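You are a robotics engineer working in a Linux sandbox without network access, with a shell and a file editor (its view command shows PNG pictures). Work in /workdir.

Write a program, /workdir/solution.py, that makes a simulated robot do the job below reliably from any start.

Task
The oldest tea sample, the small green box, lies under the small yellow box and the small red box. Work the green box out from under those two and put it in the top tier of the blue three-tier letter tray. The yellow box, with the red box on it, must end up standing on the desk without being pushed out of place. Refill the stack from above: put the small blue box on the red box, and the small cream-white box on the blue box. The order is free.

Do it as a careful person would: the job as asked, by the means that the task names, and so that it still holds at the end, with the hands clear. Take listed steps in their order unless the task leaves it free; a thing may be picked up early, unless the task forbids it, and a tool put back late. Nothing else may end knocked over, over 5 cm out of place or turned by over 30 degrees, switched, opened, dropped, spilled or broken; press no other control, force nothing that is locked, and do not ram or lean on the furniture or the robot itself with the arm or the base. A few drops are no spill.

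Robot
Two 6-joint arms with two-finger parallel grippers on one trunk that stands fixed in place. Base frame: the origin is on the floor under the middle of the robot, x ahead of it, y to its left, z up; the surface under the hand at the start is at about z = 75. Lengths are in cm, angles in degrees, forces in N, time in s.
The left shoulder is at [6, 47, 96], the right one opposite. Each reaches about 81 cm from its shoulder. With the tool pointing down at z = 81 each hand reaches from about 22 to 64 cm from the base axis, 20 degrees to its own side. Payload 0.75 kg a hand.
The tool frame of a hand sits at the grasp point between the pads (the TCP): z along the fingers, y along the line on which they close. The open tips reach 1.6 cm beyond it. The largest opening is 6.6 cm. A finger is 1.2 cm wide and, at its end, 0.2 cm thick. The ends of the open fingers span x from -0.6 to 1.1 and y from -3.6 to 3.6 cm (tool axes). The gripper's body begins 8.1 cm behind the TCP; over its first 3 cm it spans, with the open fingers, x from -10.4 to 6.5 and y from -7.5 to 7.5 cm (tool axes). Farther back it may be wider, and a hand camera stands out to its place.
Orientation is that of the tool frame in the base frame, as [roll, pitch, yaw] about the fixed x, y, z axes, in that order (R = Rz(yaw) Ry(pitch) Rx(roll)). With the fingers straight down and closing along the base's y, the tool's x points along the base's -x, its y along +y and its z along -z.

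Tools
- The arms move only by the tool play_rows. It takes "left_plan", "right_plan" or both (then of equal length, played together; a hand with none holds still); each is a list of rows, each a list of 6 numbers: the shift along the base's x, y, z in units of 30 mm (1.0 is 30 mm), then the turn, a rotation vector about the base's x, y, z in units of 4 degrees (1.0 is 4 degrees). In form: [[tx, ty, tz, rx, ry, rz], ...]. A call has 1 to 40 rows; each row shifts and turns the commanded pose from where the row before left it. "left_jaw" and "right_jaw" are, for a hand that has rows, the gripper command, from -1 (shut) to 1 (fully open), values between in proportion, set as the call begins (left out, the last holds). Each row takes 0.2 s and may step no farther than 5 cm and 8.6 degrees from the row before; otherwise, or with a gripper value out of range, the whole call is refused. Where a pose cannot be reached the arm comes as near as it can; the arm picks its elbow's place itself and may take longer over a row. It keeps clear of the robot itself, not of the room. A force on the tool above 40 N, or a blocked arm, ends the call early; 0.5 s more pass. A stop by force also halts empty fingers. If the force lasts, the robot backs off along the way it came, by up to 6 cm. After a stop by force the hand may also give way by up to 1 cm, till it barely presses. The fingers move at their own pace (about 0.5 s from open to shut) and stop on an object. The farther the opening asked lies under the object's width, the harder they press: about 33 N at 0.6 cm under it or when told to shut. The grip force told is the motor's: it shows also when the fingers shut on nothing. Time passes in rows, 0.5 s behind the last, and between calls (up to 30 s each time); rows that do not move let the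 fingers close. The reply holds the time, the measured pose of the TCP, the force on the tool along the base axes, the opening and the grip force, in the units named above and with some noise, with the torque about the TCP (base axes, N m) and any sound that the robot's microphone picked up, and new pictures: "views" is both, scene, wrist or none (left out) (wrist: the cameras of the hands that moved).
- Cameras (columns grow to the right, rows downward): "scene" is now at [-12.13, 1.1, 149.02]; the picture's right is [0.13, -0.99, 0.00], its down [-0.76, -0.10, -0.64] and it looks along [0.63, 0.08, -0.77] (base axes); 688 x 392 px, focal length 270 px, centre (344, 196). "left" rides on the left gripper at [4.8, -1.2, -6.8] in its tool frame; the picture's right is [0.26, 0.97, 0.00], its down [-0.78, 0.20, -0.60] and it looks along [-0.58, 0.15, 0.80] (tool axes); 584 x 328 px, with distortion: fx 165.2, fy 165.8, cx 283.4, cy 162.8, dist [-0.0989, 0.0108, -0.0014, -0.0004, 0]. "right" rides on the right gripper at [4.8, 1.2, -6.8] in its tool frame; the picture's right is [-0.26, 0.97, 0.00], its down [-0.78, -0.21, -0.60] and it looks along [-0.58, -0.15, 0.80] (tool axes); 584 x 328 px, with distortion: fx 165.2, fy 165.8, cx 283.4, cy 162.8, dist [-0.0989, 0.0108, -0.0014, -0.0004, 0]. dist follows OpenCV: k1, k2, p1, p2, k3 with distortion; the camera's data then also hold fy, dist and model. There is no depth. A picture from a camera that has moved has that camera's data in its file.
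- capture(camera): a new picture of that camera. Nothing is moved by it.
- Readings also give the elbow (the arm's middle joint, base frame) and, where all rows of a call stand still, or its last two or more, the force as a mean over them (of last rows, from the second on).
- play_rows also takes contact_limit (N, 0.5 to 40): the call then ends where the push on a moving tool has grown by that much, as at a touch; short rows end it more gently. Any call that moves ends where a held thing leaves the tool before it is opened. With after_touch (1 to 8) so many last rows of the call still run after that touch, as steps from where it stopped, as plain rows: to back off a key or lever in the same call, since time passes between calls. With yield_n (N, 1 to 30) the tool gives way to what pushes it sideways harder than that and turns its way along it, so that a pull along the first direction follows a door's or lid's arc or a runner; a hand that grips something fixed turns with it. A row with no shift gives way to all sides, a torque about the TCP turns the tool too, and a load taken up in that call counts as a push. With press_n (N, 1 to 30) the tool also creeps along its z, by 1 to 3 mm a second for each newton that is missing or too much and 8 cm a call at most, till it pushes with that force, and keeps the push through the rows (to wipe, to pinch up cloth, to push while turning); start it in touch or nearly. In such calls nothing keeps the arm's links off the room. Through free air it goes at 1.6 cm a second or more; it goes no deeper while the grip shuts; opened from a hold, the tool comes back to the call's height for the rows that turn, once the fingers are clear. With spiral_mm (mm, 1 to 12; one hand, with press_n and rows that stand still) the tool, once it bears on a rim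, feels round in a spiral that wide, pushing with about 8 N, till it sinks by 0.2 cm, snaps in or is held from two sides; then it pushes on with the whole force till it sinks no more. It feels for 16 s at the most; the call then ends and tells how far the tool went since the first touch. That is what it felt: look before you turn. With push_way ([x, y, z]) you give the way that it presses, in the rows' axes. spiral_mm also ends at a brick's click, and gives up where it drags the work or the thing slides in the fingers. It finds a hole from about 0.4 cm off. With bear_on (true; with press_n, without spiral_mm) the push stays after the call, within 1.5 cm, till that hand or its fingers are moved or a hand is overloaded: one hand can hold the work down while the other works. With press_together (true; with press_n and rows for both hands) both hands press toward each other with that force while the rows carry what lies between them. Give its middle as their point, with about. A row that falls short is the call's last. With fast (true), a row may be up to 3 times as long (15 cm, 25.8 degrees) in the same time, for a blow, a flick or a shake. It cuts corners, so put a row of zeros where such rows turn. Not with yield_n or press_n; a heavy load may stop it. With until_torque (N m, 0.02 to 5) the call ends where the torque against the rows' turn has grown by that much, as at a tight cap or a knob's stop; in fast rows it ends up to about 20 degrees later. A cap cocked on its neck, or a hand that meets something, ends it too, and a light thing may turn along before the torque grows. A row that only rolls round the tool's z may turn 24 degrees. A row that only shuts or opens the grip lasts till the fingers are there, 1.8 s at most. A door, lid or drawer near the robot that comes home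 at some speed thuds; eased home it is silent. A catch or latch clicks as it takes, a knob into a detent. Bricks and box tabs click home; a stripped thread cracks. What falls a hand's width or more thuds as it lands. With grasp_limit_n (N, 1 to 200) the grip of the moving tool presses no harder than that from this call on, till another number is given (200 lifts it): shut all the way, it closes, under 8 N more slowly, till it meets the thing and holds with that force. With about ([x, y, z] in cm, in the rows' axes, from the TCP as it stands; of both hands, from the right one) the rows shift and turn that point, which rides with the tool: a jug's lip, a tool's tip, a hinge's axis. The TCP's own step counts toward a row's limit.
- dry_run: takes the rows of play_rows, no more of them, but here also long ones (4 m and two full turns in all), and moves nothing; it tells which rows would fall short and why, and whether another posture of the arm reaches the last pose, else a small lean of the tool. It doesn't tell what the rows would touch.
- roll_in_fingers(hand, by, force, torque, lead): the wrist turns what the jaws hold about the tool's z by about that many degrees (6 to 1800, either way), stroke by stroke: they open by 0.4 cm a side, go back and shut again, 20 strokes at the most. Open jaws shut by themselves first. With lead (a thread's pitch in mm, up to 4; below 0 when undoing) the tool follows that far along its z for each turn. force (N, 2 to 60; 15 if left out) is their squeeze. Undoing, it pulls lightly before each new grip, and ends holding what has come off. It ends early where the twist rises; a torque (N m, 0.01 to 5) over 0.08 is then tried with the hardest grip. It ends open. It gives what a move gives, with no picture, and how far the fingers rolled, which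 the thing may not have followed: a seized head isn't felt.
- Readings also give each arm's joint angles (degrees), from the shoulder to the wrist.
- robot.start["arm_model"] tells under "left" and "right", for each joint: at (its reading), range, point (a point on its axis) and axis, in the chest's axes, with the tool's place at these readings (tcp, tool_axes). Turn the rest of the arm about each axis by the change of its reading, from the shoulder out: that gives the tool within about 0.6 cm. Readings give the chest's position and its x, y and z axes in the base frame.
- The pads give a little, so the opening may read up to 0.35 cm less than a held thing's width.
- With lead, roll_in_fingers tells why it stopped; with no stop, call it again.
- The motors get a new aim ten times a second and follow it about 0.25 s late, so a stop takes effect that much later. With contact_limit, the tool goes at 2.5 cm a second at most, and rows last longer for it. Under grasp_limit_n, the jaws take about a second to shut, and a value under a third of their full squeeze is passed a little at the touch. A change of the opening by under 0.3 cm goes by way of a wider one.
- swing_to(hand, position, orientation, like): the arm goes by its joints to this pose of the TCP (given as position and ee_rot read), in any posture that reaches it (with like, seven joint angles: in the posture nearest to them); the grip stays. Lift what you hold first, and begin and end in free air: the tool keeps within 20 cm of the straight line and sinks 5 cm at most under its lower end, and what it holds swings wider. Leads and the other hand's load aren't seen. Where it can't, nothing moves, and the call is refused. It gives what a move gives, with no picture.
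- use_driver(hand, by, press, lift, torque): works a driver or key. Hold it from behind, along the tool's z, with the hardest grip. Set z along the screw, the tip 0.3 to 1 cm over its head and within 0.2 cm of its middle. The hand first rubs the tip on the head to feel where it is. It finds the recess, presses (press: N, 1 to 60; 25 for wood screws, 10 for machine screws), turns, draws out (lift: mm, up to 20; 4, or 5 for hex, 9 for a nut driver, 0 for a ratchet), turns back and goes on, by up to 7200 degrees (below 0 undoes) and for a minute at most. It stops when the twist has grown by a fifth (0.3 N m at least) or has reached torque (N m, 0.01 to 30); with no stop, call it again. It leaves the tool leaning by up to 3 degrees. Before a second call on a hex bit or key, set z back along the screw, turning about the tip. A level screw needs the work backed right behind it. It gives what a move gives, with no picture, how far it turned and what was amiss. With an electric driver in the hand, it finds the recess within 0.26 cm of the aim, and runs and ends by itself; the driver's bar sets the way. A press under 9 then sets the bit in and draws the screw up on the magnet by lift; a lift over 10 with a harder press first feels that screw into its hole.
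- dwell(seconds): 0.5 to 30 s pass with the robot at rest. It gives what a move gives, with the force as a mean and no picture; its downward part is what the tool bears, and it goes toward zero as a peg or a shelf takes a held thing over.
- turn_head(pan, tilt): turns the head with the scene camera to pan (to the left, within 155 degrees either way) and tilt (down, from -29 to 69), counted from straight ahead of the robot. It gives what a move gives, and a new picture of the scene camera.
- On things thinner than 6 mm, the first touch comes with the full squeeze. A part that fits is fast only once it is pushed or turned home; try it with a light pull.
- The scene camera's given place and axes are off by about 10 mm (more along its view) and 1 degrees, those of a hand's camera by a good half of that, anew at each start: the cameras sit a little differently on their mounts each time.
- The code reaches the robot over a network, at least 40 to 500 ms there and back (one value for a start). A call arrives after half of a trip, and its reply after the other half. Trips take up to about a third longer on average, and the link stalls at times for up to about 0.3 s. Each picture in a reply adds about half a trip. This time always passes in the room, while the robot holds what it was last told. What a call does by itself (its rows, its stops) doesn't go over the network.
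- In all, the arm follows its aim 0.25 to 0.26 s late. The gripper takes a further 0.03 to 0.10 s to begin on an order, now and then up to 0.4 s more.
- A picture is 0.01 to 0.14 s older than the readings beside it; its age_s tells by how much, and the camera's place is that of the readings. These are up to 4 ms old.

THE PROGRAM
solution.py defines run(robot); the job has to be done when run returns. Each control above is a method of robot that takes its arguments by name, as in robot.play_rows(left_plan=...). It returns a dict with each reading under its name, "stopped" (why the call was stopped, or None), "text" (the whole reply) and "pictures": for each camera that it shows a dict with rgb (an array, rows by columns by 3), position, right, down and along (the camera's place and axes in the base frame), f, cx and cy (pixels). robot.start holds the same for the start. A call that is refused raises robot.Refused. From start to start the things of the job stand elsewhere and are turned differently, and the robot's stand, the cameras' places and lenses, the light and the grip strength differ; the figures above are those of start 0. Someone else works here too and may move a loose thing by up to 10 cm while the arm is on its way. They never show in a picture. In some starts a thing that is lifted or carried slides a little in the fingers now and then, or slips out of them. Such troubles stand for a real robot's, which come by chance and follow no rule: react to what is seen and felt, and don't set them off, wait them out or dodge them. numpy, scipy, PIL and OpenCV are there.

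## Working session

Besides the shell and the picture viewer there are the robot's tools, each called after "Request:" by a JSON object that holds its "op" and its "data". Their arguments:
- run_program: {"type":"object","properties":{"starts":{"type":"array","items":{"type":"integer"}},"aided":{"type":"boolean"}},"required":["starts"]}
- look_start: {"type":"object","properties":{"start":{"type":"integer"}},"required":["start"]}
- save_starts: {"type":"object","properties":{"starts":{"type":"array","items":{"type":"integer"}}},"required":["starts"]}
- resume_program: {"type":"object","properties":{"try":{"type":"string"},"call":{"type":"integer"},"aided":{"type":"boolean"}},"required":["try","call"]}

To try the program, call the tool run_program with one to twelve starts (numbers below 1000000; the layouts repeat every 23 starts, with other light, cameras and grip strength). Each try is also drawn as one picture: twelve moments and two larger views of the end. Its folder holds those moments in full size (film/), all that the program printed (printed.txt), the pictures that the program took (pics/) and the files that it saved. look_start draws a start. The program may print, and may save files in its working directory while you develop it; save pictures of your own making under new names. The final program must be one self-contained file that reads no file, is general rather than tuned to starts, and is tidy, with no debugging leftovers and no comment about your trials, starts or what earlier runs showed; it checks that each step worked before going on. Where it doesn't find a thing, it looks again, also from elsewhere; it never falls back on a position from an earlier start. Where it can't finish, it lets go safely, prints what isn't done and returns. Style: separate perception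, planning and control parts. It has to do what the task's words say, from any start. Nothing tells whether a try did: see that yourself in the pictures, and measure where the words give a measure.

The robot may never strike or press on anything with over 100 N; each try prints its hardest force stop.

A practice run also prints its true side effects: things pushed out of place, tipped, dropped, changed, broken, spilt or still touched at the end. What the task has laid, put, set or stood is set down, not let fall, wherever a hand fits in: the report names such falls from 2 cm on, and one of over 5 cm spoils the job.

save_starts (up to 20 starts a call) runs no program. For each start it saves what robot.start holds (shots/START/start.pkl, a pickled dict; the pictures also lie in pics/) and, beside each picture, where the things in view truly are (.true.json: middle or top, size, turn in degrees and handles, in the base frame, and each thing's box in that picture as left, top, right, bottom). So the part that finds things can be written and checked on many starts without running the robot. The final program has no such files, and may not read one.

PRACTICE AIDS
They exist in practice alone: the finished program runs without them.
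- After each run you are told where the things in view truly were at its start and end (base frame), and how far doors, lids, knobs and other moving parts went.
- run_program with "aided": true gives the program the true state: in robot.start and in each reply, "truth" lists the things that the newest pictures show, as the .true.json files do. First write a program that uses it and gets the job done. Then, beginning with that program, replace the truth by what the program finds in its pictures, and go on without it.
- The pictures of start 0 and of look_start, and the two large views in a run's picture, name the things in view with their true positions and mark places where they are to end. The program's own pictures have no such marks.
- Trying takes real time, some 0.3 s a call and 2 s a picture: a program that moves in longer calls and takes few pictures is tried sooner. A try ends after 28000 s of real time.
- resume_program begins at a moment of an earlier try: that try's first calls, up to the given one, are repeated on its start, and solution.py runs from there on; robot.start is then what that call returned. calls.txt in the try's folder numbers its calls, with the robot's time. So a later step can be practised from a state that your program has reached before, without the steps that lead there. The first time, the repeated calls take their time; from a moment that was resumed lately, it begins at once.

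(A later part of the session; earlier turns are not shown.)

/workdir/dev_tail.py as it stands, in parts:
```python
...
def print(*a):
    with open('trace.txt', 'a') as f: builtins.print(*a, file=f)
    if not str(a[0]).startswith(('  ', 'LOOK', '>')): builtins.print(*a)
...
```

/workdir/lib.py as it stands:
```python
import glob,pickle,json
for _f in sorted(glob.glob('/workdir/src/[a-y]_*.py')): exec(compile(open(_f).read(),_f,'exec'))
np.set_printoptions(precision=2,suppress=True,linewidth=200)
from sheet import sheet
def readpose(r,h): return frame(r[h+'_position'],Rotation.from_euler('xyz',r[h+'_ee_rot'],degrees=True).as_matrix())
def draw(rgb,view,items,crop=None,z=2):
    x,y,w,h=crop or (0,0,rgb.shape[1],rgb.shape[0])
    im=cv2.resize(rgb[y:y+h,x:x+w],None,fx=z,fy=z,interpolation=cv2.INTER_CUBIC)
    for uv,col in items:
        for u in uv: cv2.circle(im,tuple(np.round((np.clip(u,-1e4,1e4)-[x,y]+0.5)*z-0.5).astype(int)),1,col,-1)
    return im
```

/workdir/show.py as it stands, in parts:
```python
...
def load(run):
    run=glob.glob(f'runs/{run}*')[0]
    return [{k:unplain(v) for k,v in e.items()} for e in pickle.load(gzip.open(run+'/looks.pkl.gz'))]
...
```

```bash
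cd /workdir; cat src/c_planning.py src/d_control.py
```

```text
# ======================================================================================
# Planning
# ======================================================================================

SHOULDER = {"left": np.array([6.0, 47.0, 96.0]), "right": np.array([6.0, -47.0, 96.0])}
UPPER_ARM, FOREARM, HAND_LENGTH = 30.6, 30.0, 20.0
LONGEST_REACH = 59.6        # from shoulder to wrist
TOO_DEAR = 9.0              # a plan that costs more is not carried out


def tool(position, azimuth, tilt):
    """A hand's pose: fingers down, then swung forward by tilt towards the azimuth."""
    return frame(position, rot([0, 0, azimuth]) @ rot([0, 180 - tilt, 0]))


def shell(half, spacing=1.6):
    """Points on the surface of a cuboid."""
    axes = [np.linspace(-h, h, int(np.ceil(2 * h / spacing)) + 1) for h in half]
    points = np.stack(np.meshgrid(*axes), -1).reshape(-1, 3)
    return points[np.isclose(np.abs(points), half).any(1)]


def hand_points(opening=OPEN):
    """Points on a hand's surface, in the tool frame."""
    depths = np.linspace(FINGER[0, 0], TIP, 13)
    x0, x1, y0, y1 = (np.interp(depths, FINGER[:, 0], column) for column in FINGER.T[1:])
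    fingers = [np.c_[x, side * (opening / 2 + y), depths]
               for side in (-1, 1) for x in (x0, (x0 + x1) / 2, x1) for y in (y0, y1)]
    return np.vstack(fingers + [apply(part.pose, shell(part.parts[0][1])) for part in HOUSINGS])


HAND_POINTS, BOX_POINTS = hand_points(), shell(BOX)


def clearance(poses, points, obstacles):
    """For each pose, the least distance between the points that ride on it and the obstacles."""
    poses = np.asarray(poses)
    placed = points @ np.swapaxes(poses[..., :3, :3], -1, -2) + poses[..., None, :3, 3]
    return np.min([thing.distance(placed).min(-1) for thing in obstacles], axis=0)


def room_cost(room, wanted=2.5, least=0.6):
    """Nothing where there is ample room, more as it gets tight, and steeply more below the least."""
    return np.maximum(wanted - room, 0) ** 2 + 40 * np.maximum(least - room, 0)


class Limb:
    """An arm as the planner knows it: its reach, and how its hand lies off its readings."""

    def __init__(self, side):
        self.side = side
        self.error = np.zeros(6)    # a shift in the base frame, a turn in the tool frame

    def as_read(self, poses):
        """The readings at which the hand would truly have these poses."""
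        poses = np.array(poses)
        poses[..., :3, 3] -= self.error[:3]
        poses[..., :3, :3] = poses[..., :3, :3] @ rot(-self.error[3:])
        return poses

    def posture(self, poses):
        """For each pose: the reach to spare (cm; negative also near a joint's stop) and the bend
        of the wrist (degrees; a nearly straight wrist is ill controlled)."""
        poses = self.as_read(poses)
        wrist = poses[:, :3, 3] - HAND_LENGTH * poses[:, :3, 2] - SHOULDER[self.side]
        span = np.linalg.norm(wrist, axis=1)
        inner = np.clip((span ** 2 + FOREARM ** 2 - UPPER_ARM ** 2) / (2 * span * FOREARM), -1, 1)
        forearm = Rotation.from_euler("ZY", np.c_[np.arctan2(wrist[:, 1], wrist[:, 0]),
                                                  np.arccos(wrist[:, 2] / span) + np.arccos(inner)])
        turn = forearm.inv().as_matrix() @ poses[:, :3, :3]
        bend = np.degrees(np.arccos(np.clip(turn[:, 2, 2], -1, 1)))
        roll = np.degrees(np.arctan2(turn[:, 1, 2], turn[:, 0, 2]))
        spin = np.degrees(np.arctan2(turn[:, 2, 1], -turn[:, 2, 0]))
        joints = np.min([118 - bend, 130 - abs(roll), 165 - abs(spin)], axis=0) / 5
        return np.min([LONGEST_REACH - span, span - 22, joints], axis=0), bend

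    def cost(self, poses):
        spare, bend = self.posture(poses)
        return 0.5 * room_cost(spare, 1.8, 0) + (np.maximum(30 - bend, 0) / 15) ** 2

    def sweep(self, start, end, pace):
        """Poses from start to end, turning the way round that keeps the wrist off its stop."""
        yaws = []
        for pose in (start, end):
            out = pose[:3, 3] - HAND_LENGTH * pose[:3, 2] - SHOULDER[self.side]
            azimuth = np.degrees(np.arctan2(out[1], out[0]))
            yaws.append(azimuth + wrap(heading(pose) - azimuth))
        turn = yaws[1] - yaws[0]
        step = difference(start, stepped(end, [0, 0, 0, 0, 0, -turn]))
        count = int(max(np.linalg.norm(step[:3]), (np.linalg.norm(step[3:]) + abs(turn)) / 2) / pace) + 1
        return [stepped(stepped(start, step * share), [0, 0, 0, 0, 0, turn * share])
                for share in np.arange(1, count + 1) / count]

    def route(self, start, goal, points, obstacles, pace):
        """Poses from start to goal: up, across and down, no higher than clear passage needs."""
        best = np.inf, None
        for rises in sorted(itertools.product((0, 3, 6, 10, 15), repeat=2), key=sum):
            if best[0] < 0.03 * sum(rises):
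                break
            first, last = (shifted(pose, (0, 0, rise)) for pose, rise in zip((start, goal), rises))
            across = self.sweep(first, last, pace)
            room = clearance([first] + across, points, obstacles).min()
            cost = room_cost(room, 3.5) + 4 * max(0, -self.posture(across)[0].min()) + 0.03 * sum(rises)
            if cost < best[0]:
                best = cost, between(start, first, pace) + across + between(last, goal, pace)
        return best[1]


@dataclass
class Goal:
    """Where a box may be set down: its poses in the frame of another thing, and their costs."""
    base: str
    poses: np.ndarray
    hovers: np.ndarray      # the box's pose just before each set-down
    costs: np.ndarray


def on_box(base):
    """On top of a box, in line with it as far as the arm allows."""
    turns = np.array([0, -8, 8, -16, 16, -24, 24])
    poses = [level((0, 0, 2 * BOX[2]), flip + turn) for flip in (0, 180) for turn in turns]
    return Goal(base, np.array(poses), np.array([shifted(pose, (0, 0, 3.5)) for pose in poses]),
                np.tile(np.abs(turns) / 8, 2))


def in_tray():
    """On the floor of the top tier. Far out, the box may touch down with its far edge first."""
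    options = []
    for yaw, pitch in itertools.product(range(0, 360, 10), (0, 4, 8, 12)):
        turn = rot([0, 0, yaw]) @ rot([0, pitch, 0])
        extent = np.abs(turn) @ BOX
        for place in itertools.product(np.arange(-7, 7.1), np.arange(-10, 10.1)):
            room = (TIER[:2] - 0.4 - extent[:2] - np.abs(place)).min()
            if room > 1.2:
                options.append((frame((*place, TOP_FLOOR + extent[2]), turn),
                                level((*place, TOP_RIM + BOX[2] + 2.0), yaw), room_cost(room) + (pitch / 10) ** 2))
    return Goal("tray", *map(np.array, zip(*options)))


def plan_set_down(limb, grip, goal, world, colour):
    """The cheapest of the goal's poses for a box with that pose in the hand: its cost and index."""
    hands, hovers = (world[goal.base].pose @ poses @ inverse(grip) for poses in (goal.poses, goal.hovers))
    bounds = goal.costs + np.maximum(limb.cost(hands), limb.cost(hovers))
    obstacles = world.others(colour, None if goal.base == "tray" else goal.base)
    order = np.argsort(bounds)[:1200]
    best = np.inf, None
    for chunk in (order[first:first + 60] for first in range(0, len(order), 60)):
        if bounds[chunk[0]] > min(best[0] - 0.15, TOO_DEAR) and best[1] is not None:
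            break
        costs = bounds[chunk] + room_cost(clearance(hands[chunk], HAND_POINTS, obstacles), wanted=2.2)
        if costs.min() < best[0]:
            best = costs.min(), chunk[costs.argmin()]
    return best


@dataclass
class Grasp:
    """A way to take a box by its long sides, from one end (flip 0) or from the other (180)."""
    flip: float
    tilt: float
    back: float     # of the TCP from the box's middle, towards the hand
    up: float
    lean: float     # of the way in

    def pose(self, box, distance=0.0):
        """The hand's pose that far out on its way in."""
        out = distance * rot([0, -self.lean, 0])[:, 2]
        return box.pose @ level((0, 0, 0), self.flip) @ tool(out + (-self.back, 0, self.up), 0, self.tilt)

    def grip(self):
        """The box's pose in the hand."""
        return inverse(tool((-self.back, 0, self.up), 0, self.tilt))

    def entry(self, top=BOX[2]):
        """How far out the fingertips stand just clear of that height over the box's middle."""
        lowest = apply(inverse(self.grip()), HAND_POINTS)[:, 2].min()
        return (top + 0.8 - lowest) / np.cos(np.radians(self.lean))


def plan_grasp(limbs, world, colour, goal):
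    """The cheapest way to take a box so that it can be set down at the goal: cost, limb, grasp."""
    box, obstacles = world[colour], world.others(colour)
    options = []
    for flip, tilt, back, up in itertools.product((0, 180), range(-20, 51, 10), (-1, 0.5, 1.5, 2.2), (0.7, 1.4)):
        grasp = Grasp(flip, tilt, back, up, tilt / 2)
        path = [grasp.pose(box, distance) for distance in (0, 3, 7)]
        own = (room_cost(clearance(path, HAND_POINTS, obstacles).min(), least=0.9) + ((tilt - 35) / 40) ** 2
               + 0.1 * (back - np.sin(np.radians(tilt))) ** 2 + 0.3 * (up - 0.7))
        options += [(own + limb.cost(path).max(), limb, grasp) for limb in limbs]
    best, set_downs = (TOO_DEAR, None, None), {}
    for cost, limb, grasp in sorted(options, key=lambda option: option[0]):
        if cost > best[0] - 0.1:
            break
        key = limb.side, grasp.tilt, grasp.back, grasp.up
        if key not in set_downs:
            set_downs[key] = plan_set_down(limb, grasp.grip(), goal, world, colour)[0]
        if cost + set_downs[key] < best[0]:
            best = cost + set_downs[key], limb, grasp
    return best


# ======================================================================================
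# Control
# ======================================================================================

ROW = np.repeat([3.0, 4.0], 3)      # what 1.0 in a row stands for
STILL = [0.0] * 6


class Trouble(Exception):
    """A step did not work out."""


class Slipped(Trouble):
    """The held box is no longer in the hand."""


class Arm(Limb):
    """One arm. Its poses are true ones, as far as its camera has told them from its readings."""

    def __init__(self, robot, side):
        super().__init__(side)
        self.robot = robot
        self.note(robot.start)
        self.mount = inverse(self.read) @ View(robot.start["pictures"][side]).stated
        self.doubt = spread(0.7, 3.0)
        self.held = None        # the box in the fingers, in the tool frame

    def note(self, reply):
        turn = Rotation.from_euler("xyz", reply[self.side + "_ee_rot"], degrees=True)
        self.read = frame(reply[self.side + "_position"], turn.as_matrix())
        self.opening = reply[self.side + "_width"]
        self.force = np.array(reply[self.side + "_wrist_force"])

    @property
    def pose(self):
        return frame(self.read[:3, 3] + self.error[:3], self.read[:3, :3] @ rot(self.error[3:]))

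    @property
    def gripping(self):
        return 2 * BOX[1] - 0.6 < self.opening < 2 * BOX[1] + 0.25

    def parts(self):
        return hand_parts(self.pose, self.opening) + ([self.held.moved(self.pose)] if self.held else [])

    def points(self):
        return np.vstack([HAND_POINTS, apply(self.held.pose, BOX_POINTS)]) if self.held else HAND_POINTS

    def view(self):
        reply = self.robot.play_rows(**{self.side + "_plan": [STILL]}, views="wrist")
        self.note(reply)
        return View(reply["pictures"][self.side])

    def camera(self):
        return Guess(self.pose @ self.mount, self.doubt, self.pose[:3, 3])

    def correct(self, motion, doubt):
        """Takes in what a picture has told of the hand's true pose."""
        pose = motion @ self.pose
        self.error = np.r_[pose[:3, 3] - self.read[:3, 3], rotvec(self.read[:3, :3].T @ pose[:3, :3])]
        self.doubt = np.maximum(doubt, spread(0.1, 0.4))

    def play(self, poses, **options):
        """Moves through the poses, counting from where the hand is, so that its lag is made up for.

        Returns why it stopped early, or None."""
        path = [self.read] + list(self.as_read(poses))
        steps = np.array([difference(*pair) for pair in itertools.pairwise(path)])
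        length, angle = (np.linalg.norm(part, axis=1).sum() for part in (steps[:, :3], steps[:, 3:]))
        self.doubt = np.minimum(self.doubt + spread(0.02, 0.07) * (length + angle / 2), spread(0.7, 3.0))
        rows = (steps / ROW).tolist() + [STILL]
        for first in range(0, len(rows), 40):
            reply = self.robot.play_rows(**{self.side + "_plan": rows[first:first + 40]}, **options)
            self.note(reply)
            if self.held and not self.gripping:
                raise Slipped(f"the {self.held.colour} box slipped out of the {self.side} hand")
            if reply["stopped"]:
                return reply["stopped"]
        return None

    def miss(self, target):
        """How far the hand is from the target: distance and angle."""
        step = difference(self.pose, target)
        return np.linalg.norm(step[:3]), np.linalg.norm(step[3:])

    def move(self, target, pace=2.0, within=0.3, tries=4, **options):
        """Moves straight to the target and makes up what the soft joints leave short."""
        for _ in range(tries):
            stopped = self.play(between(self.pose, target, pace), **options)
            distance, angle = self.miss(target)
            if stopped or (distance < within and angle < 6 * within):
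                return stopped
        return None

    def set_jaw(self, opening):
        reply = self.robot.play_rows(**{self.side + "_plan": [STILL] * 4,
                                        self.side + "_jaw": 2 * opening / OPEN - 1})
        self.note(reply)
```

```bash
cd /workdir; cat src/e_task.py dev_tail.py show.py t_re.py
```

```text
# ======================================================================================
# The job
# ======================================================================================

PARKED = {"left": tool((32, 31, 107), 0, 0), "right": tool((30, -33, 107), 0, 0)}
LOOKOUTS = [("right", tool((34, -9, 101), 0, -5)), ("right", tool((36, -16, 99), 50, 15)),
            ("left", tool((34, 8, 103), -40, 15))]
HOLD = Grasp(0, -10, -1.8, 1.7, 0)      # of the yellow box, from above, astride the red one
PULL = Grasp(0, 50, 2.6, 1.75, 8)       # of the green box, from the front
EASE = np.array([2.3, 0, 1.3])          # how far the upper boxes are eased off the green one


class Job:
    def __init__(self, robot):
        self.robot = robot
        self.arms = {side: Arm(robot, side) for side in HANDS}
        self.world = World()
        for tier, colour in enumerate(("green", "yellow", "red")):
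            self.world.add(tea_box(colour, frame((0, 0, DESK + (2 * tier + 1) * BOX[2]))), "green" if tier else None)
        for colour in ("blue", "white"):
            self.world.add(tea_box(colour, frame((0, 0, DESK + BOX[2]))))
        self.world.add(letter_tray(frame((0, 0, DESK))))
        self.world.lost = set(self.world.things)

    # ---- looking

    def hands(self, but=None):
        return [part for arm in self.arms.values() if arm is not but for part in arm.parts()]

    def look(self, arm, *sought):
        """Updates the hand, its box and the world from the hand's camera; returns what was seen."""
        view = arm.view()
        view.mask_fingers(arm.mount, arm.opening)
        if arm.held:
            arm.held = refit_held(view, arm.mount, arm.held) or arm.held
            view.mask(arm.mount, arm.held.corners())
        seen, motion, doubt = self.world.observe(view, arm.camera(), self.hands(but=arm), sought)
        arm.correct(motion, doubt)
        return seen

    def overlook(self, *sought):
        """Updates the world from the head's camera; returns what was seen."""
        view = View(self.robot.turn_head(pan=0, tilt=52)["pictures"]["scene"])
        camera = Guess(view.stated, spread(1.0, 1.0), view.stated[:3, 3])
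        return self.world.observe(view, camera, self.hands(), sought)[0]

    def calibrate(self, arm):
        view = View(self.robot.start["pictures"][arm.side])
        for _ in range(3):
            mount = calibrate(view, arm.mount, arm.opening)
            if mount is not None:
                arm.mount = mount
                return
            self.travel(arm, stepped(arm.pose, [-2, 0, 0, 0, 0, 20]))
            view = arm.view()
        raise Trouble(f"the {arm.side} camera does not show its fingertips clearly")

    def survey(self, *colours):
        """Finds the things with the head's camera and confirms them with a hand's."""
        self.overlook(*colours)
        missing = set(colours)
        for side, lookout in LOOKOUTS:
            self.travel(self.arms[side], lookout)
            missing -= set(self.look(self.arms[side], *missing))
            if not missing & (self.world.lost | {"blue", "white"}):
                return
            self.park(self.arms[side])
        if missing & self.world.lost:
            raise Trouble("not found: " + ", ".join(sorted(missing & self.world.lost)))

    # ---- moving

    def travel(self, arm, goal):
        obstacles = [DESKTOP] + self.world.others() + self.hands(but=arm)
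        stopped = arm.play(arm.route(arm.pose, goal, arm.points(), obstacles, 3.0))
        if stopped or arm.miss(goal)[0] > 4:
            raise Trouble(f"the {arm.side} arm did not get through: {stopped}")

    def park(self, arm):
        if arm.miss(PARKED[arm.side])[0] > 3:
            self.travel(arm, PARKED[arm.side])

    def line_up(self, arm, colour, grasp, distances):
        """Comes in towards a grasp, looking at each distance, and ends in line with the box."""
        for distance in list(distances) + [distances[-1]] * 3:
            before = self.world[colour].pose
            arm.move(grasp.pose(self.world[colour], distance), within=0.12 if distance == distances[-1] else 0.6)
            if colour not in self.look(arm, colour):
                raise Trouble(f"the {colour} box is not in view")
            change = difference(before, self.world[colour].pose)
            if np.linalg.norm(change[:3]) > 2 or abs(change[5]) > 12:
                raise Trouble(f"the {colour} box has moved")
            off = inverse(grasp.pose(self.world[colour], distance)) @ arm.pose
            if distance == distances[-1] and abs(off[1, 3]) < 0.12 and np.linalg.norm(rotvec(off[:3, :3])) < 2:
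                return

    def close_in(self, arm, colour, grasp, start):
        """Slides the fingers down both sides of the box, and shuts them."""
        box = self.world[colour]
        for distance in np.linspace(start, 0, int(start / 2) + 2)[1:]:
            target = grasp.pose(box, distance)
            stopped = arm.move(target, pace=0.7, within=0.2, tries=1 if distance else 3, contact_limit=20)
            if stopped or arm.miss(target)[0] > 1.2:
                arm.move(grasp.pose(box, start + 2), tries=2)
                raise Trouble(f"a finger met the {colour} box: {stopped}")
        arm.set_jaw(0)
        if not arm.gripping:
            arm.set_jaw(OPEN)
            arm.move(grasp.pose(box, start + 2), tries=2)
            raise Trouble(f"the grip on the {colour} box failed")
        grip = inverse(arm.pose) @ box.pose @ level((0, 0, 0), grasp.flip)
        pitch = rotvec(grip[:3, :3] @ grasp.grip()[:3, :3].T)[1]
        arm.held = self.world.remove(colour).at(frame(grip[:3, 3] * (1, 0, 1), rot([0, pitch, 0]) @ grasp.grip()[:3, :3]))

    def lower(self, arm, pose):
        """Lowers the held box till it stands at the pose, and lets go of it."""
        target = pose @ inverse(arm.held.pose)
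        arm.move(shifted(target, (0, 0, 1.0)), pace=0.7, within=0.25, tries=3, contact_limit=20)
        arm.move(shifted(target, (0, 0, -0.25)), pace=0.4, within=0.2, tries=3, contact_limit=12)
        if arm.miss(target)[0] > 1.5:
            arm.move(shifted(arm.pose, (0, 0, 3)))
            raise Trouble("blocked")
        box, arm.held = arm.held, None
        arm.set_jaw(OPEN)
        return box

    # ---- the steps

    def extract(self):
        holder, puller = self.arms["left"], self.arms["right"]
        world = self.world
        for colour in world.group_of("green"):
            world.things[colour] = world[colour].at(level(world[colour].place, wrap(heading(world[colour].pose), 180)))
        self.travel(puller, PULL.pose(world["green"], 12) @ frame((0, 0, -6)))
        entry = HOLD.entry(3 * BOX[2])
        self.travel(holder, HOLD.pose(world["yellow"], entry + 6))
        self.line_up(holder, "yellow", HOLD, (entry + 6, entry + 2.5, entry))
        self.close_in(holder, "yellow", HOLD, entry)
        red = world.remove("red").moved(inverse(holder.pose))
        home = holder.held.moved(holder.pose).pose
        eased = frame(EASE)
        holder.move(shifted(holder.pose, EASE * (0, 0, 1)), pace=0.5, within=0.2)
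        holder.move(home @ eased @ inverse(holder.held.pose), pace=0.7, within=0.2)
        for box in (holder.held, red):
            world.add(box.moved(holder.pose), "yellow" if box is red else None)
        entry = PULL.entry()
        puller.move(PULL.pose(world["green"], 10))
        self.line_up(puller, "green", PULL, (entry + 5, entry + 2, entry))
        self.close_in(puller, "green", PULL, entry)
        start = puller.pose
        for across in (0.0, 2.5, 5.0, 7.8):
            puller.move(stepped(start, [0, across, 0.35, 0, 0, 1.8 * across * (across > 3)]), pace=0.7, within=0.25, tries=2)
        puller.move(stepped(puller.pose, [-1, 0, 4, 0, 0, 0]), tries=1)
        puller.move(stepped(puller.pose, [-5, 0, 6, 0, 0, 0]), tries=1)
        foot = level(home[:3, 3] * (1, 1, 0) + (0, 0, DESK + BOX[2]), heading(home))
        holder.move(shifted(foot, (0, 0, 4)) @ inverse(holder.held.pose), pace=0.7, tries=2)
        self.lower(holder, foot)
        motion = foot @ inverse(world["yellow"].pose)
        for tier, colour in enumerate(("yellow", "red")):
            world.things[colour] = tea_box(colour, shifted(foot, (0, 0, 2 * BOX[2] * tier)), (0.5, 3))
        holder.move(shifted(holder.pose, (0, 0, 10)), pace=1.0, tries=1)
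        self.look(holder, "yellow")
        self.park(holder)

    def pick(self, colour, goal):
        cost, arm, grasp = plan_grasp(self.arms.values(), self.world, colour, goal)
        if arm is None:
            raise Trouble(f"no way to take the {colour} box")
        for other in self.arms.values():
            if other is not arm:
                self.park(other)
        entry = grasp.entry()
        self.travel(arm, grasp.pose(self.world[colour], entry + 6))
        self.line_up(arm, colour, grasp, (entry + 6, entry + 2.5, entry))
        self.close_in(arm, colour, grasp, entry)
        arm.move(grasp.pose(arm.held.moved(arm.pose).moved(np.eye(4)), 0) if False else shifted(arm.pose, (0, 0, 4)), pace=1.0, tries=1)
        return arm

    def put(self, arm, goal):
        colour = arm.held.colour
        for back in (15.0, 6.0, 0.0) if goal.base == 'tray' else (7.0, 0.0):
            cost, index = plan_set_down(arm, arm.held.pose, goal, self.world, colour)
            if cost > TOO_DEAR + 5:
                raise Trouble(f"no way to set the {colour} box down")
            hover = self.world[goal.base].pose @ goal.hovers[index] @ frame((-back, 0, 0)) @ inverse(arm.held.pose)
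            if back:
                self.travel(arm, hover)
            else:
                arm.move(hover)
            self.look(arm)
        pose = self.world[goal.base].pose @ goal.poses[index]
        hover = self.world[goal.base].pose @ goal.hovers[index] @ inverse(arm.held.pose)
        self.lower(arm, pose)
        rest = self.world[goal.base].pose @ goal.poses[index]
        height = DESK + TOP_FLOOR + BOX[2] if goal.base == "tray" else rest[2, 3]
        self.world.add(tea_box(colour, level((*rest[:2, 3], height), heading(rest)), (0.5, 3)))
        arm.move(shifted(hover, (0, 0, 1)), pace=1.0, tries=1)
        arm.move(shifted(arm.pose, -5 * rest[:3, 0]), tries=1)
        seen = self.look(arm)
        self.world.add(self.world.remove(colour), goal.base)

    def work(self):
        for arm in self.arms.values():
            self.calibrate(arm)
            self.park(arm)
        self.survey(*self.world.things)
        self.extract()
        self.put(self.arms["right"], in_tray())
        for colour, base in (("blue", "red"), ("white", "blue")):
            for attempt in range(3):
                try:
                    self.put(self.pick(colour, on_box(base)), on_box(base))
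                    break
                except Trouble as trouble:
                    print(trouble)
        for arm in self.arms.values():
            self.park(arm)
        self.overlook()


def run(robot):
    Job(robot).work()


# ---- development logging
import pickle, time, traceback
np.set_printoptions(precision=2, suppress=True, linewidth=220)
LOG = []; CALLS = []
import builtins
def print(*a):
    with open('trace.txt', 'a') as f: builtins.print(*a, file=f)
    if not str(a[0]).startswith(('  ', 'LOOK', '>')): builtins.print(*a)
def _desc(P):
    return '(%.2f %.2f %.2f az%.1f t%.1f)' % (*P[:3, 3], heading(P), np.degrees(np.arcsin(-P[2, 0])))
class _Robot:
    def __init__(s, robot):
        s.robot, s.start, s.Refused, s.n, s.last = robot, robot.start, robot.Refused, 0, robot.start
    def __getattr__(s, name):
        def call(**kw):
            s.n += 1; s.last = getattr(s.robot, name)(**kw)
            CALLS.append((name, kw, {k: v for k, v in s.last.items() if k not in ('pictures',)}))
            return s.last
        return call
_play = Arm.play
def _play2(self, poses, **o):
    try:
        return _play(self, poses, **o)
    finally:
        r = self.robot.last; d = difference(poses[-1], self.pose)
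        print('  #%d t%.0f %s n%d to %s miss %s %s F%s w%.2f %s %s' % (self.robot.n, r['time_s'], self.side[0], len(poses), _desc(poses[-1]), d[:3], d[3:].round(1), self.force.round(0), self.opening, list(o.values()) or '', (r['stopped'] or '')[:75]))
Arm.play = _play2
_jaw = Arm.set_jaw
def _jaw2(self, opening):
    p = self.pose; _jaw(self, opening)
    print('  #%d jaw %s %.1f -> w%.2f moved %s F%s' % (self.robot.n, self.side[0], opening, self.opening, difference(p, self.pose), self.force.round(0)))
Arm.set_jaw = _jaw2
_init = View.__init__
def _init2(self, picture):
    _init(self, picture); self.picture = picture
View.__init__ = _init2
_observe = World.observe
def _observe2(self, view, camera, blockers=(), sought=()):
    import copy
    before = copy.deepcopy(self); t0 = time.process_time()
    out = _observe(self, view, camera, blockers, sought)
    LOG.append(dict(picture=view.picture, camera=camera, blockers=blockers, sought=sought, before=before, after=copy.deepcopy(self), motion=out[1], seen=list(out[0]), depth=view.free_depth.astype('f2'), n=_JOB[0].robot.n,
                    held=[a.held.moved(out[1] @ a.pose) for a in _JOB[0].arms.values() if a.held and np.allclose(a.pose[:3, 3], camera.pivot)]))
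    print('LOOK %d #%d' % (len(LOG) - 1, _JOB[0].robot.n), difference(frame(camera.pivot), out[1] @ frame(camera.pivot)), ' '.join('%s[s%.2f n%d %.1f %.1f %.0f]' % (g[0], out[0][g[0]].support, out[0][g[0]].seen, *self[g[0]].place[:2], heading(self[g[0]].pose)) for g in self.groups if g[0] in out[0]), 'cpu %.1f' % (time.process_time() - t0))
    return out
World.observe = _observe2
_refit = refit_held
def refit_held(view, mount, box):
    out = _refit(view, mount, box)
    print('   held', box.colour, None if out is None else difference(box.pose, out.pose))
    return out
def _trace(cls, name):
    f = getattr(cls, name)
    def g(self, *a, **k):
        print('>', name, *[x.side if isinstance(x, Arm) else x if isinstance(x, (str, Grasp)) else '' for x in a])
        try:
            return f(self, *a, **k)
        except Trouble as t:
            if not hasattr(t, 'told'): print('TROUBLE', name, t); t.told = 1
            raise
    setattr(cls, name, g)
for _n in [n for n, f in vars(Job).items() if callable(f) and n not in ('__init__', 'hands', 'look', 'overlook', 'travel', 'park') and not isinstance(f, staticmethod)]:
    _trace(Job, _n)
_JOB = []
_jinit = Job.__init__
def _jinit2(self, robot):
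    _JOB[:] = [self]; _jinit(self, robot)
Job.__init__ = _jinit2
_run = run
def _plain(x):
    if isinstance(x, World): return ('World', {k: _plain(v) for k, v in x.things.items()}, x.groups, x.lost)
    if isinstance(x, Thing): return ('Thing', type(x).__name__, x.colour, x.pose, x.parts, x.doubt)
    if isinstance(x, Guess): return ('Guess', x.pose, x.sigma, x.pivot)
    if isinstance(x, list): return [_plain(v) for v in x]
    return x
def run(robot):
    LOG.clear(); CALLS[:] = [('start', {}, {k: v for k, v in robot.start.items() if k != 'pictures'})]
    try:
        _run(_Robot(robot))
    except Exception:
        print('CRASH', traceback.format_exc())
    finally:
        import gzip
        pickle.dump(CALLS, open('calls.pkl', 'wb'))
        pickle.dump([{k: _plain(v) for k, v in e.items()} for e in LOG], gzip.open('looks.pkl.gz', 'wb', 1))
from lib import *
import gzip,sys
def unplain(x):
    if isinstance(x,list): return [unplain(v) for v in x]
    if isinstance(x,tuple) and x and isinstance(x[0],str):
        if x[0]=='World':
            W=World(); W.things={k:unplain(v) for k,v in x[1].items()}; W.groups=x[2]; W.lost=x[3]; return W
        if x[0]=='Thing': return globals()[x[1]](*x[2:])
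        if x[0]=='Guess': return Guess(*x[1:])
    return x
def load(run):
    run=glob.glob(f'runs/{run}*')[0]
    return [{k:unplain(v) for k,v in e.items()} for e in pickle.load(gzip.open(run+'/looks.pkl.gz'))]
def viewof(e):
    v=View(e['picture']); v.free_depth=e['depth'].astype('f4'); return v
def overlay(e,W,motion,seen,label='',z=1):
    v=viewof(e); C=motion@e['camera'].pose; items=[]
    for th in W.others()[1:]:
        p=th.edges(C[:3,3])[0]; p=p[v.shows(C,p,W.others())]
        if len(p): items.append((v.project(C,p),(0,255,0) if th.colour in seen else (255,0,255)))
    for th in e['held']: items.append((v.project(C,th.edges(C[:3,3])[0]),(0,255,255)))
    im=draw(e['picture']['rgb'],v,items,None,z)[:328*z,:584*z].copy(); cv2.putText(im,label,(5,320*z),0,0.6,(0,255,0),2); return im
if __name__=='__main__':
    L=load(sys.argv[1]); ks=[int(a) for a in sys.argv[2:]] or range(len(L))
    sheet([overlay(L[k],L[k]['after'],L[k]['motion'],L[k]['seen'],f'{k} #{L[k]["n"]}') for k in ks],'view/s.png',3 if len(ks)>4 else 2)
from show import *
import copy
L=load(sys.argv[1]); ims=[]
for k in map(int,sys.argv[3:]):
    e=L[k]; v=viewof(e); W=copy.deepcopy(e['before'])
    for g in W.groups:
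        things=[W[c] for c in g]; t=Tracker(v,e['camera'],things,Guess(np.eye(4),planar(*things[0].doubt),things[0].place),W.others(*g)+list(e['blockers']))
        n=len(t.edges(np.zeros(12))[1])
        if n>=12:
            st,sc=t.search(); m=t.track(st); print(k,g,n,round(sc,2),m and (round(m.support,2),round(m.seen),m.state))
    seen,mo,d=W.observe(v,e['camera'],e['blockers'],e['sought'] if sys.argv[2]=='s' else ())
    print(k,e['camera'].sigma,difference(frame(e['camera'].pivot),mo@frame(e['camera'].pivot)),{c:(W[c].place,round(heading(W[c].pose))) for c in seen})
    ims+=[overlay(e,e['before'],np.eye(4),[],f'{k} before'),overlay(e,W,mo,seen,f'{k}')]
sheet(ims,'view/s.png',2)
```

View /workdir/start0/pics/000_scene.png

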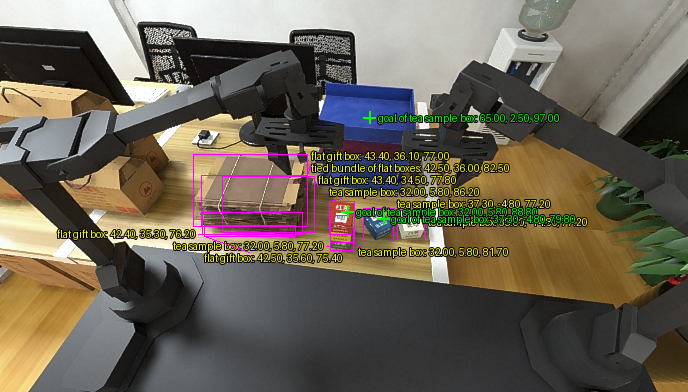

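```bash
cd /workdir; cat runs/009_start4/trace.txt; echo; cat runs/009_start2/trace.txt; python3 - <<'E'
import pickle
C=pickle.load(open('runs/009_start4/calls.pkl','rb'))
print(C[0][2].keys()); print(C[0][2]['arm_model']); print(C[5][1]); print(C[5][2])
E
```

```text
> work
> calibrate left
  #1 t4 l n11 to (32.00 31.00 107.00 az-0.0 t0.0) miss [ 0.01 -0.04 -0.09] [ 0.2  1.2 -0. ] F[11. -9.  6.] w6.59  
> calibrate right
  #2 t6 r n8 to (30.00 -33.00 107.00 az-0.0 t0.0) miss [ 0.2   0.22 -0.11] [-0.2  0.7 -0.2] F[11.  7.  6.] w6.59  
> survey green yellow red blue white tray
LOOK 0 #3 [ 0.61  0.12  0.83  0.11 -0.25 -0.29] green[s0.70 n72 31.7 6.0 -179] blue[s1.00 n44 46.2 -11.0 135] white[s0.91 n40 31.3 -10.0 94] tray[s0.93 n164 65.0 2.8 180] cpu 4.6
  #4 t15 r n11 to (34.00 -9.00 101.00 az-0.0 t-5.0) miss [-0.27 -0.49  0.27] [ 0.3 -1.  -0. ] F[-12. -16.  -6.] w6.59  
LOOK 1 #5 [-0.17 -0.02  0.36  3.1   2.31  0.16] green[s0.96 n91 32.0 5.9 -180] blue[s0.90 n41 46.4 -11.2 135] white[s1.00 n36 31.6 -10.1 95] tray[s0.96 n67 65.2 2.5 -180] cpu 0.7
> extract
  #6 t20 r n12 to (23.16 5.94 94.74 az0.1 t50.0) miss [-0.02  0.01 -0.3 ] [-0.7  0.2  0.7] F[  0. -22.   0.] w6.59  
  #7 t23 l n11 to (33.82 5.95 96.95 az0.1 t-10.0) miss [-0.14  0.45  0.44] [-0.4 -1.3  0.3] F[-2.  3.  1.] w6.59  
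> line_up left yellow Grasp(flip=0, tilt=-10, back=-1.8, up=1.7, lean=0) 
  #8 t24 l n1 to (33.82 5.95 96.95 az0.1 t-10.0) miss [-0.1  -0.06 -0.03] [-0.2 -0.  -0. ] F[-16.  19.  -6.] w6.59  
LOOK 2 #9 [ 0.12  0.66  0.83 -2.36  5.33 -2.55] green[s0.94 n34 32.0 5.7 1] white[s1.00 n48 31.6 -10.2 95] tray[s0.96 n68 65.0 2.5 -180] cpu 0.5
  #10 t27 l n3 to (33.81 5.77 93.45 az1.0 t-10.0) miss [ 0.03 -0.16  0.33] [-0.4 -0.1 -0.4] F[ 3. -3.  6.] w6.59  
LOOK 3 #11 [-0.06  0.03 -0.1   0.73  0.13  0.49] green[s0.97 n35 32.0 5.7 1] white[s1.00 n49 31.6 -10.2 95] tray[s0.98 n50 65.1 2.4 -180] cpu 0.4
  #12 t30 l n2 to (33.84 5.76 90.95 az0.5 t-10.0) miss [ 0.01 -0.07  0.09] [ 0.1 -0.3  0.2] F[ 2. -4.  7.] w6.59  
LOOK 4 #13 [ 0.01 -0.01 -0.03 -0.19  0.15  0.22] green[s1.00 n36 32.1 5.8 0] white[s1.00 n50 31.6 -10.2 95] tray[s0.92 n47 65.0 2.3 -180] cpu 0.4
> close_in left yellow Grasp(flip=0, tilt=-10, back=-1.8, up=1.7, lean=0) 
  #14 t33 l n3 to (33.87 5.81 89.07 az0.3 t-10.0) miss [-0.08  0.06  0.04] [-0.1  0.  -0.1] F[ 2. -4.  7.] w6.59 [20] 
  #15 t34 l n3 to (33.87 5.81 87.20 az0.3 t-10.0) miss [ 0.03  0.04 -0.07] [-0.1  0.  -0.1] F[ 1. -4.  6.] w6.59 [20] 
  #16 t36 l n3 to (33.87 5.81 85.32 az0.3 t-10.0) miss [0.09 0.   0.  ] [-0.1  0.   0. ] F[ 3. -3.  6.] w6.59 [20] 
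  #17 t37 l n3 to (33.87 5.81 83.45 az0.3 t-10.0) miss [0.09 0.01 0.09] [0.  0.  0.1] F[ 3. -3.  6.] w6.59 [20] 
  #18 jaw l 0.0 -> w5.76 moved [-0.02  0.02 -0.05  0.1   0.    0.19] F[ 3. -4.  6.]
  #19 t40 l n3 to (33.94 5.84 84.79 az0.6 t-10.0) miss [-0.2   0.24 -1.29] [ 0.8  0.6 -0.1] F[-2.  3. -3.] w5.79  
  #20 t42 l n3 to (33.94 5.84 84.79 az0.6 t-10.0) miss [-0.19  0.24 -0.8 ] [ 1.3  0.9 -0.1] F[-3.  5. -7.] w5.76  
  #21 t43 l n2 to (33.94 5.84 84.79 az0.6 t-10.0) miss [ 0.04 -0.06 -0.29] [ 0.1 -0.1 -0.1] F[ 15. -21.  -4.] w5.76  
  #22 t44 l n1 to (33.94 5.84 84.79 az0.6 t-10.0) miss [ 0.07 -0.08 -0.13] [ 0.  -0.2 -0.1] F[ 11. -15.  -6.] w5.76  
  #23 t46 l n4 to (36.24 5.87 84.79 az0.6 t-10.0) miss [-0.15 -0.15  1.79] [-1.4 -1.2  0.3] F[-14.  18.  -0.] w5.76  
  #24 t47 l n3 to (36.24 5.87 84.79 az0.6 t-10.0) miss [0.07 0.01 0.22] [-0.2  0.2  0. ] F[-12.  15.   0.] w5.76  
  #25 t48 l n1 to (36.24 5.87 84.79 az0.6 t-10.0) miss [ 0.08  0.05 -0.09] [ 0.1  0.3 -0. ] F[-14.  19.   0.] w5.76  
  #26 t50 r n4 to (28.08 5.78 88.90 az0.3 t50.0) miss [-0.32  0.    0.31] [ 0.2  0.  -0.2] F[-1.  3.  5.] w6.59  
  #27 t51 r n1 to (28.08 5.78 88.90 az0.3 t50.0) miss [-0.02 -0.03 -0.  ] [0.2 0.  0.2] F[-1.  2.  5.] w6.59  
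> line_up right green Grasp(flip=0, tilt=50, back=2.6, up=1.75, lean=8) 
  #28 t52 r n1 to (28.35 5.78 86.97 az0.3 t50.0) miss [ 0.05  0.01 -0.01] [-0.1 -0.1  0. ] F[-1. -2.  6.] w6.59  
LOOK 5 #29 [ 0.16 -0.76 -0.75 -1.46  1.01 -3.41] green[s1.00 n18 31.9 6.1 0] blue[s1.00 n33 46.6 -11.3 134] white[s0.94 n47 31.7 -10.3 94] tray[s0.79 n27 65.2 2.5 180] yellow[s0.75 n33 34.3 5.9 1] cpu 0.5
  #30 t54 r n2 to (28.58 6.12 84.00 az0.4 t50.0) miss [ 0.18 -0.1   0.02] [ 0.1 -0.  -0.7] F[0. 1. 6.] w6.59  
LOOK 6 #31 [ 0.07 -0.02  0.04  0.32 -0.24 -0.12] green[s0.83 n24 31.7 6.2 0] blue[s1.00 n21 46.6 -11.2 135] white[s0.88 n44 31.8 -10.3 94] tray[s0.93 n14 65.5 2.3 179] yellow[s0.67 n47 34.2 5.9 1] cpu 0.6
  #32 t57 r n2 to (28.70 6.19 82.02 az0.1 t50.0) miss [-0.   -0.12 -0.09] [0.  0.1 0.3] F[-1. -6.  5.] w6.59  
  #33 t58 r n1 to (28.70 6.19 82.02 az0.1 t50.0) miss [ 0.06  0.04 -0.14] [-0.2 -0.1  0.4] F[ -2. -21.   4.] w6.59  
  #34 t59 r n1 to (28.70 6.19 82.02 az0.1 t50.0) miss [ 0.02 -0.04 -0.05] [-0.3 -0.2 -0.1] F[ -1. -20.   5.] w6.59  
LOOK 7 #35 [-0.07  0.12  0.56  1.24  0.54 -0.07] green[s0.85 n34 32.7 6.1 89] blue[s0.90 n11 46.8 -11.2 135] white[s0.75 n30 31.9 -10.7 93] tray[s0.75 n21 65.3 2.4 -179] cpu 2.2
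TROUBLE line_up the green box has moved
CRASH Traceback (most recent call last):
  File "solution.py", line 1232, in run
    _run(_Robot(robot))
    ~~~~^^^^^^^^^^^^^^^
  File "solution.py", line 1151, in run
    Job(robot).work()
    ~~~~~~~~~~~~~~~^^
  File "solution.py", line 1210, in g
    return f(self, *a, **k)
  File "solution.py", line 1136, in work
    self.extract()
    ~~~~~~~~~~~~^^
  File "solution.py", line 1210, in g
    return f(self, *a, **k)
  File "solution.py", line 1077, in extract
    self.line_up(puller, "green", PULL, (entry + 5, entry + 2, entry))
    ~~~~~~~~~~~~^^^^^^^^^^^^^^^^^^^^^^^^^^^^^^^^^^^^^^^^^^^^^^^^^^^^^^
  File "solution.py", line 1210, in g
    return f(self, *a, **k)
  File "solution.py", line 1021, in line_up
    raise Trouble(f"the {colour} box has moved")
<run_path>.Trouble: the green box has moved


> work
> calibrate left
  #1 t4 l n12 to (32.00 31.00 107.00 az-0.0 t0.0) miss [ 0.06 -0.04  0.32] [-0.2  0.8 -0.2] F[11. -9.  6.] w6.61  
> calibrate right
  #2 t6 r n6 to (30.00 -33.00 107.00 az-0.0 t0.0) miss [-0.05  0.08 -0.16] [-0.2  0.5 -0.1] F[10.  7.  7.] w6.61  
> survey green yellow red blue white tray
LOOK 0 #3 [-0.92  0.31  1.15 -0.12  0.49 -0.01] green[s0.87 n66 32.0 1.0 1] blue[s0.89 n36 28.8 -11.5 80] white[s0.99 n39 31.6 -22.4 111] tray[s0.94 n141 65.2 -2.3 -180] cpu 4.3
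  #4 t15 r n11 to (34.00 -9.00 101.00 az-0.0 t-5.0) miss [ 0.   -0.27  0.15] [ 0.1 -1.   0.3] F[-11. -17.  -7.] w6.61  
LOOK 1 #5 [ 0.37 -0.21  0.06 -2.6  -1.27  0.86] green[s0.95 n81 31.9 1.1 0] blue[s1.00 n36 28.9 -11.3 79] white[s0.77 n35 31.6 -22.1 111] tray[s0.99 n107 65.2 -2.2 -180] cpu 0.7
> extract
  #6 t20 r n11 to (23.07 1.08 94.74 az0.3 t50.0) miss [-0.14 -0.15 -0.14] [0.1 0.4 0.4] F[  0. -15.  -0.] w6.61  
  #7 t23 l n13 to (33.74 1.14 96.95 az0.3 t-10.0) miss [-0.09  0.64  0.02] [-0.1 -1.1  0.7] F[-17.  25.  -8.] w6.61  
> line_up left yellow Grasp(flip=0, tilt=-10, back=-1.8, up=1.7, lean=0) 
  #8 t24 l n1 to (33.74 1.14 96.95 az0.3 t-10.0) miss [ 0.06 -0.05  0.04] [ 0.1 -0.1 -0.1] F[-17.  25.  -8.] w6.61  
LOOK 2 #9 [ 0.44  0.43 -0.19  1.85 -0.62 -5.35] green[s1.00 n36 32.1 1.1 0] blue[s0.86 n39 28.9 -11.4 79] white[s0.98 n49 31.6 -22.2 111] tray[s1.00 n73 65.0 -2.4 -180] cpu 0.6
  #10 t27 l n2 to (33.89 1.09 93.45 az0.1 t-10.0) miss [-0.26 -0.01 -1.95] [ 1.5  1.1 -0.5] F[ 19. -27.   1.] w6.61  
  #11 t28 l n1 to (33.89 1.09 93.45 az0.1 t-10.0) miss [-0.18 -0.18 -0.45] [0.4 0.4 0.3] F[-0.  0. -8.] w6.61  
LOOK 3 #12 [-0.2   0.04 -0.05 -0.02 -0.3  -0.21] green[s1.00 n36 31.9 1.1 0] blue[s0.72 n32 28.8 -11.4 79] white[s0.96 n47 31.6 -22.2 111] tray[s0.98 n50 64.8 -2.3 -180] cpu 0.6
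  #13 t31 l n2 to (33.75 1.09 90.95 az0.3 t-10.0) miss [ 0.05 -0.06  0.49] [-0.1 -0.1  0.1] F[ 17. -26.   2.] w6.61  
  #14 t32 l n1 to (33.75 1.09 90.95 az0.3 t-10.0) miss [-0.03  0.04 -0.09] [ 0.1 -0.1  0.2] F[ 17. -26.   2.] w6.61  
LOOK 4 #15 [-0.13 -0.01 -0.02 -0.07 -0.12 -0.18] green[s0.97 n35 31.9 1.1 0] blue[s0.63 n27 28.8 -11.4 79] white[s0.91 n42 31.5 -22.2 112] tray[s1.00 n51 64.8 -2.3 -180] cpu 0.6
> close_in left yellow Grasp(flip=0, tilt=-10, back=-1.8, up=1.7, lean=0) 
  #16 t35 l n3 to (33.65 1.09 89.07 az0.1 t-10.0) miss [-0.02  0.15  0.11] [-0.7 -0.3 -0. ] F[ 15. -23.   0.] w6.61 [20] 
  #17 t36 l n3 to (33.65 1.09 87.20 az0.1 t-10.0) miss [ 0.12 -0.1   1.73] [-1.4 -0.7  0. ] F[ 3. -3.  4.] w6.61 [20] 
  #18 t38 l n3 to (33.65 1.09 92.95 az0.1 t-10.0) miss [-0.09  0.23 -0.57] [ 0.3  0.5 -0.1] F[-12.  17.  -6.] w6.61  
  #19 t39 l n1 to (33.65 1.09 92.95 az0.1 t-10.0) miss [0.1  0.09 0.2 ] [-0.1 -0.2 -0.1] F[-12.  19.  -4.] w6.61  
TROUBLE close_in a finger met the yellow box: None
CRASH Traceback (most recent call last):
  File "solution.py", line 1232, in run
    _run(_Robot(robot))
    ~~~~^^^^^^^^^^^^^^^
  File "solution.py", line 1151, in run
    Job(robot).work()
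    ~~~~~~~~~~~~~~~^^
  File "solution.py", line 1210, in g
    return f(self, *a, **k)
  File "solution.py", line 1136, in work
    self.extract()
    ~~~~~~~~~~~~^^
  File "solution.py", line 1210, in g
    return f(self, *a, **k)
  File "solution.py", line 1067, in extract
    self.close_in(holder, "yellow", HOLD, entry)
    ~~~~~~~~~~~~~^^^^^^^^^^^^^^^^^^^^^^^^^^^^^^^
  File "solution.py", line 1210, in g
    return f(self, *a, **k)
  File "solution.py", line 1034, in close_in
    raise Trouble(f"a finger met the {colour} box: {stopped}")
<run_path>.Trouble: a finger met the yellow box: None

dict_keys(['stopped', 'text', 'time_s', 'left_position', 'left_ee_rot', 'left_wrist_force', 'left_ft_torque', 'left_width', 'left_gripper_force', 'left_joint angles', 'left_elbow', 'right_position', 'right_ee_rot', 'right_wrist_force', 'right_ft_torque', 'right_width', 'right_gripper_force', 'right_joint angles', 'right_elbow', 'chest position', 'chest axes', 'head pan, tilt', 'arm_model'])
{'left': {'at': [61.04, 23.22, 0.0, 50.35, 0.04, 107.1, 60.98], 'range': [[-175.0, 175.0], [-104.0, 70.0], [0.0, 0.0], [2.0, 178.0], [-175.0, 175.0], [-105.0, 126.0], [-175.0, 175.0]], 'point': [[6.0, 47.0, -4.8], [6.0, 47.0, 0.0], [6.0, 47.0, 0.0], [14.38, 31.86, 25.22], [23.67, 15.08, 30.88], [28.31, 6.68, 33.7], [28.25, 6.79, 23.23]], 'axis': [[0.0, 0.0, -1.0], [0.8749, 0.4842, 0.0], [0.0, 0.0, 0.0], [0.8749, 0.4842, 0.0], [-0.4645, 0.8392, -0.2827], [0.875, 0.4841, -0.0006], [0.0063, -0.0101, 0.9999]], 'slides': [False, False, False, False, False, False, False], 'tcp': [28.19, 6.89, 13.73], 'tool_axes': [[-1.0, 0.0003, 0.0055], [0.0003, 0.9999, 0.0101], [-0.0055, 0.0101, -0.9999]]}, 'right': {'at': [49.82, 4.99, 0.0, 76.49, -0.06, 99.09, 49.68], 'range': [[-175.0, 175.0], [-104.0, 70.0],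 [0.0, 0.0], [2.0, 178.0], [-175.0, 175.0], [-105.0, 126.0], [-175.0, 175.0]], 'point': [[6.0, -47.0, -4.81], [6.0, -47.0, 0.0], [6.0, -47.0, 0.0], [11.51, -40.48, 29.37], [24.27, -25.36, 32.33], [30.65, -17.81, 33.82], [30.59, -17.89, 23.34]], 'axis': [[0.0, 0.0, 1.0], [-0.764, 0.6452, 0.0], [0.0, 0.0, 0.0], [-0.764, 0.6452, 0.0], [0.6381, 0.7556, 0.1483], [-0.7639, 0.6453, -0.001], [-0.0056, -0.0082, -1.0]], 'slides': [False, False, False, False, False, False, False], 'tcp': [30.55, -17.97, 13.84], 'tool_axes': [[-1.0, -0.0014, 0.0048], [-0.0014, 1.0, -0.0082], [-0.0048, -0.0082, -1.0]]}}
{'right_plan': [[0.0, 0.0, 0.0, 0.0, 0.0, 0.0]], 'views': 'wrist'}
{'stopped': None, 'text': "time_s: 16.2\nleft_position: [31.93, 31.09, 106.98]\nleft_ee_rot: [-179.8, -0.9, -179.9]\nleft_wrist_force: [6.5, -4.0, 0.4]\nleft_mean force: [6.47, -4.95, 1.54]\nleft_ft_torque: [0.11, 0.02, 0.03]\nleft_width: 6.59\nleft_gripper_force: 0.1\nleft_joint angles: [31.2, -10.0, 0.0, 99.3, 0.6, 91.4, 31.2]\nleft_elbow: [6.61, 46.71, 126.61]\nright_position: [33.73, -9.47, 101.27]\nright_ee_rot: [179.7, -4.0, -180.0]\nright_wrist_force: [-10.2, -15.1, -6.1]\nright_mean force: [-11.12, -15.24, -6.69]\nright_ft_torque: [0.21, -0.33, 0.0]\nright_width: 6.59\nright_gripper_force: 0.0\nright_joint angles: [52.1, 23.5, 0.0, 66.4, 3.4, 92.4, 52.2]\nright_elbow: [16.73, -33.2, 121.1]\nright joints allow a turn about the tool's z of: [120.0, -220.0]\nchest position: [0.01, -0.01, 96.0]\nchest axes: [[1.0, 0.0, 0.0], [0.0, 1.0, 0.0], [0.0, 0.0, 1.0]]\nhead pan, tilt: [0.0, 52.0]", 'time_s': 16.2, 'left_position': [31.93, 31.09, 106.98], 'left_ee_rot': [-179.8, -0.9, -179.9], 'left_wrist_force': [6.5, -4.0, 0.4], 'left_mean force': [6.47, -4.95, 1.54], 'left_ft_torque': [0.11, 0.02, 0.03], 'left_width': 6.59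, 'left_gripper_force': 0.1, 'left_joint angles': [31.2, -10.0, 0.0, 99.3, 0.6, 91.4, 31.2], 'left_elbow': [6.61, 46.71, 126.61], 'right_position': [33.73, -9.47, 101.27], 'right_ee_rot': [179.7, -4.0, -180.0], 'right_wrist_force': [-10.2, -15.1, -6.1], 'right_mean force': [-11.12, -15.24, -6.69], 'right_ft_torque': [0.21, -0.33, 0.0], 'right_width': 6.59, 'right_gripper_force': 0.0, 'right_joint angles': [52.1, 23.5, 0.0, 66.4, 3.4, 92.4, 52.2], 'right_elbow': [16.73, -33.2, 121.1], "right joints allow a turn about the tool's z of": [120.0, -220.0], 'chest position': [0.01, -0.01, 96.0], 'chest axes': [[1.0, 0.0, 0.0], [0.0, 1.0, 0.0], [0.0, 0.0, 1.0]], 'head pan, tilt': [0.0, 52.0]}
```

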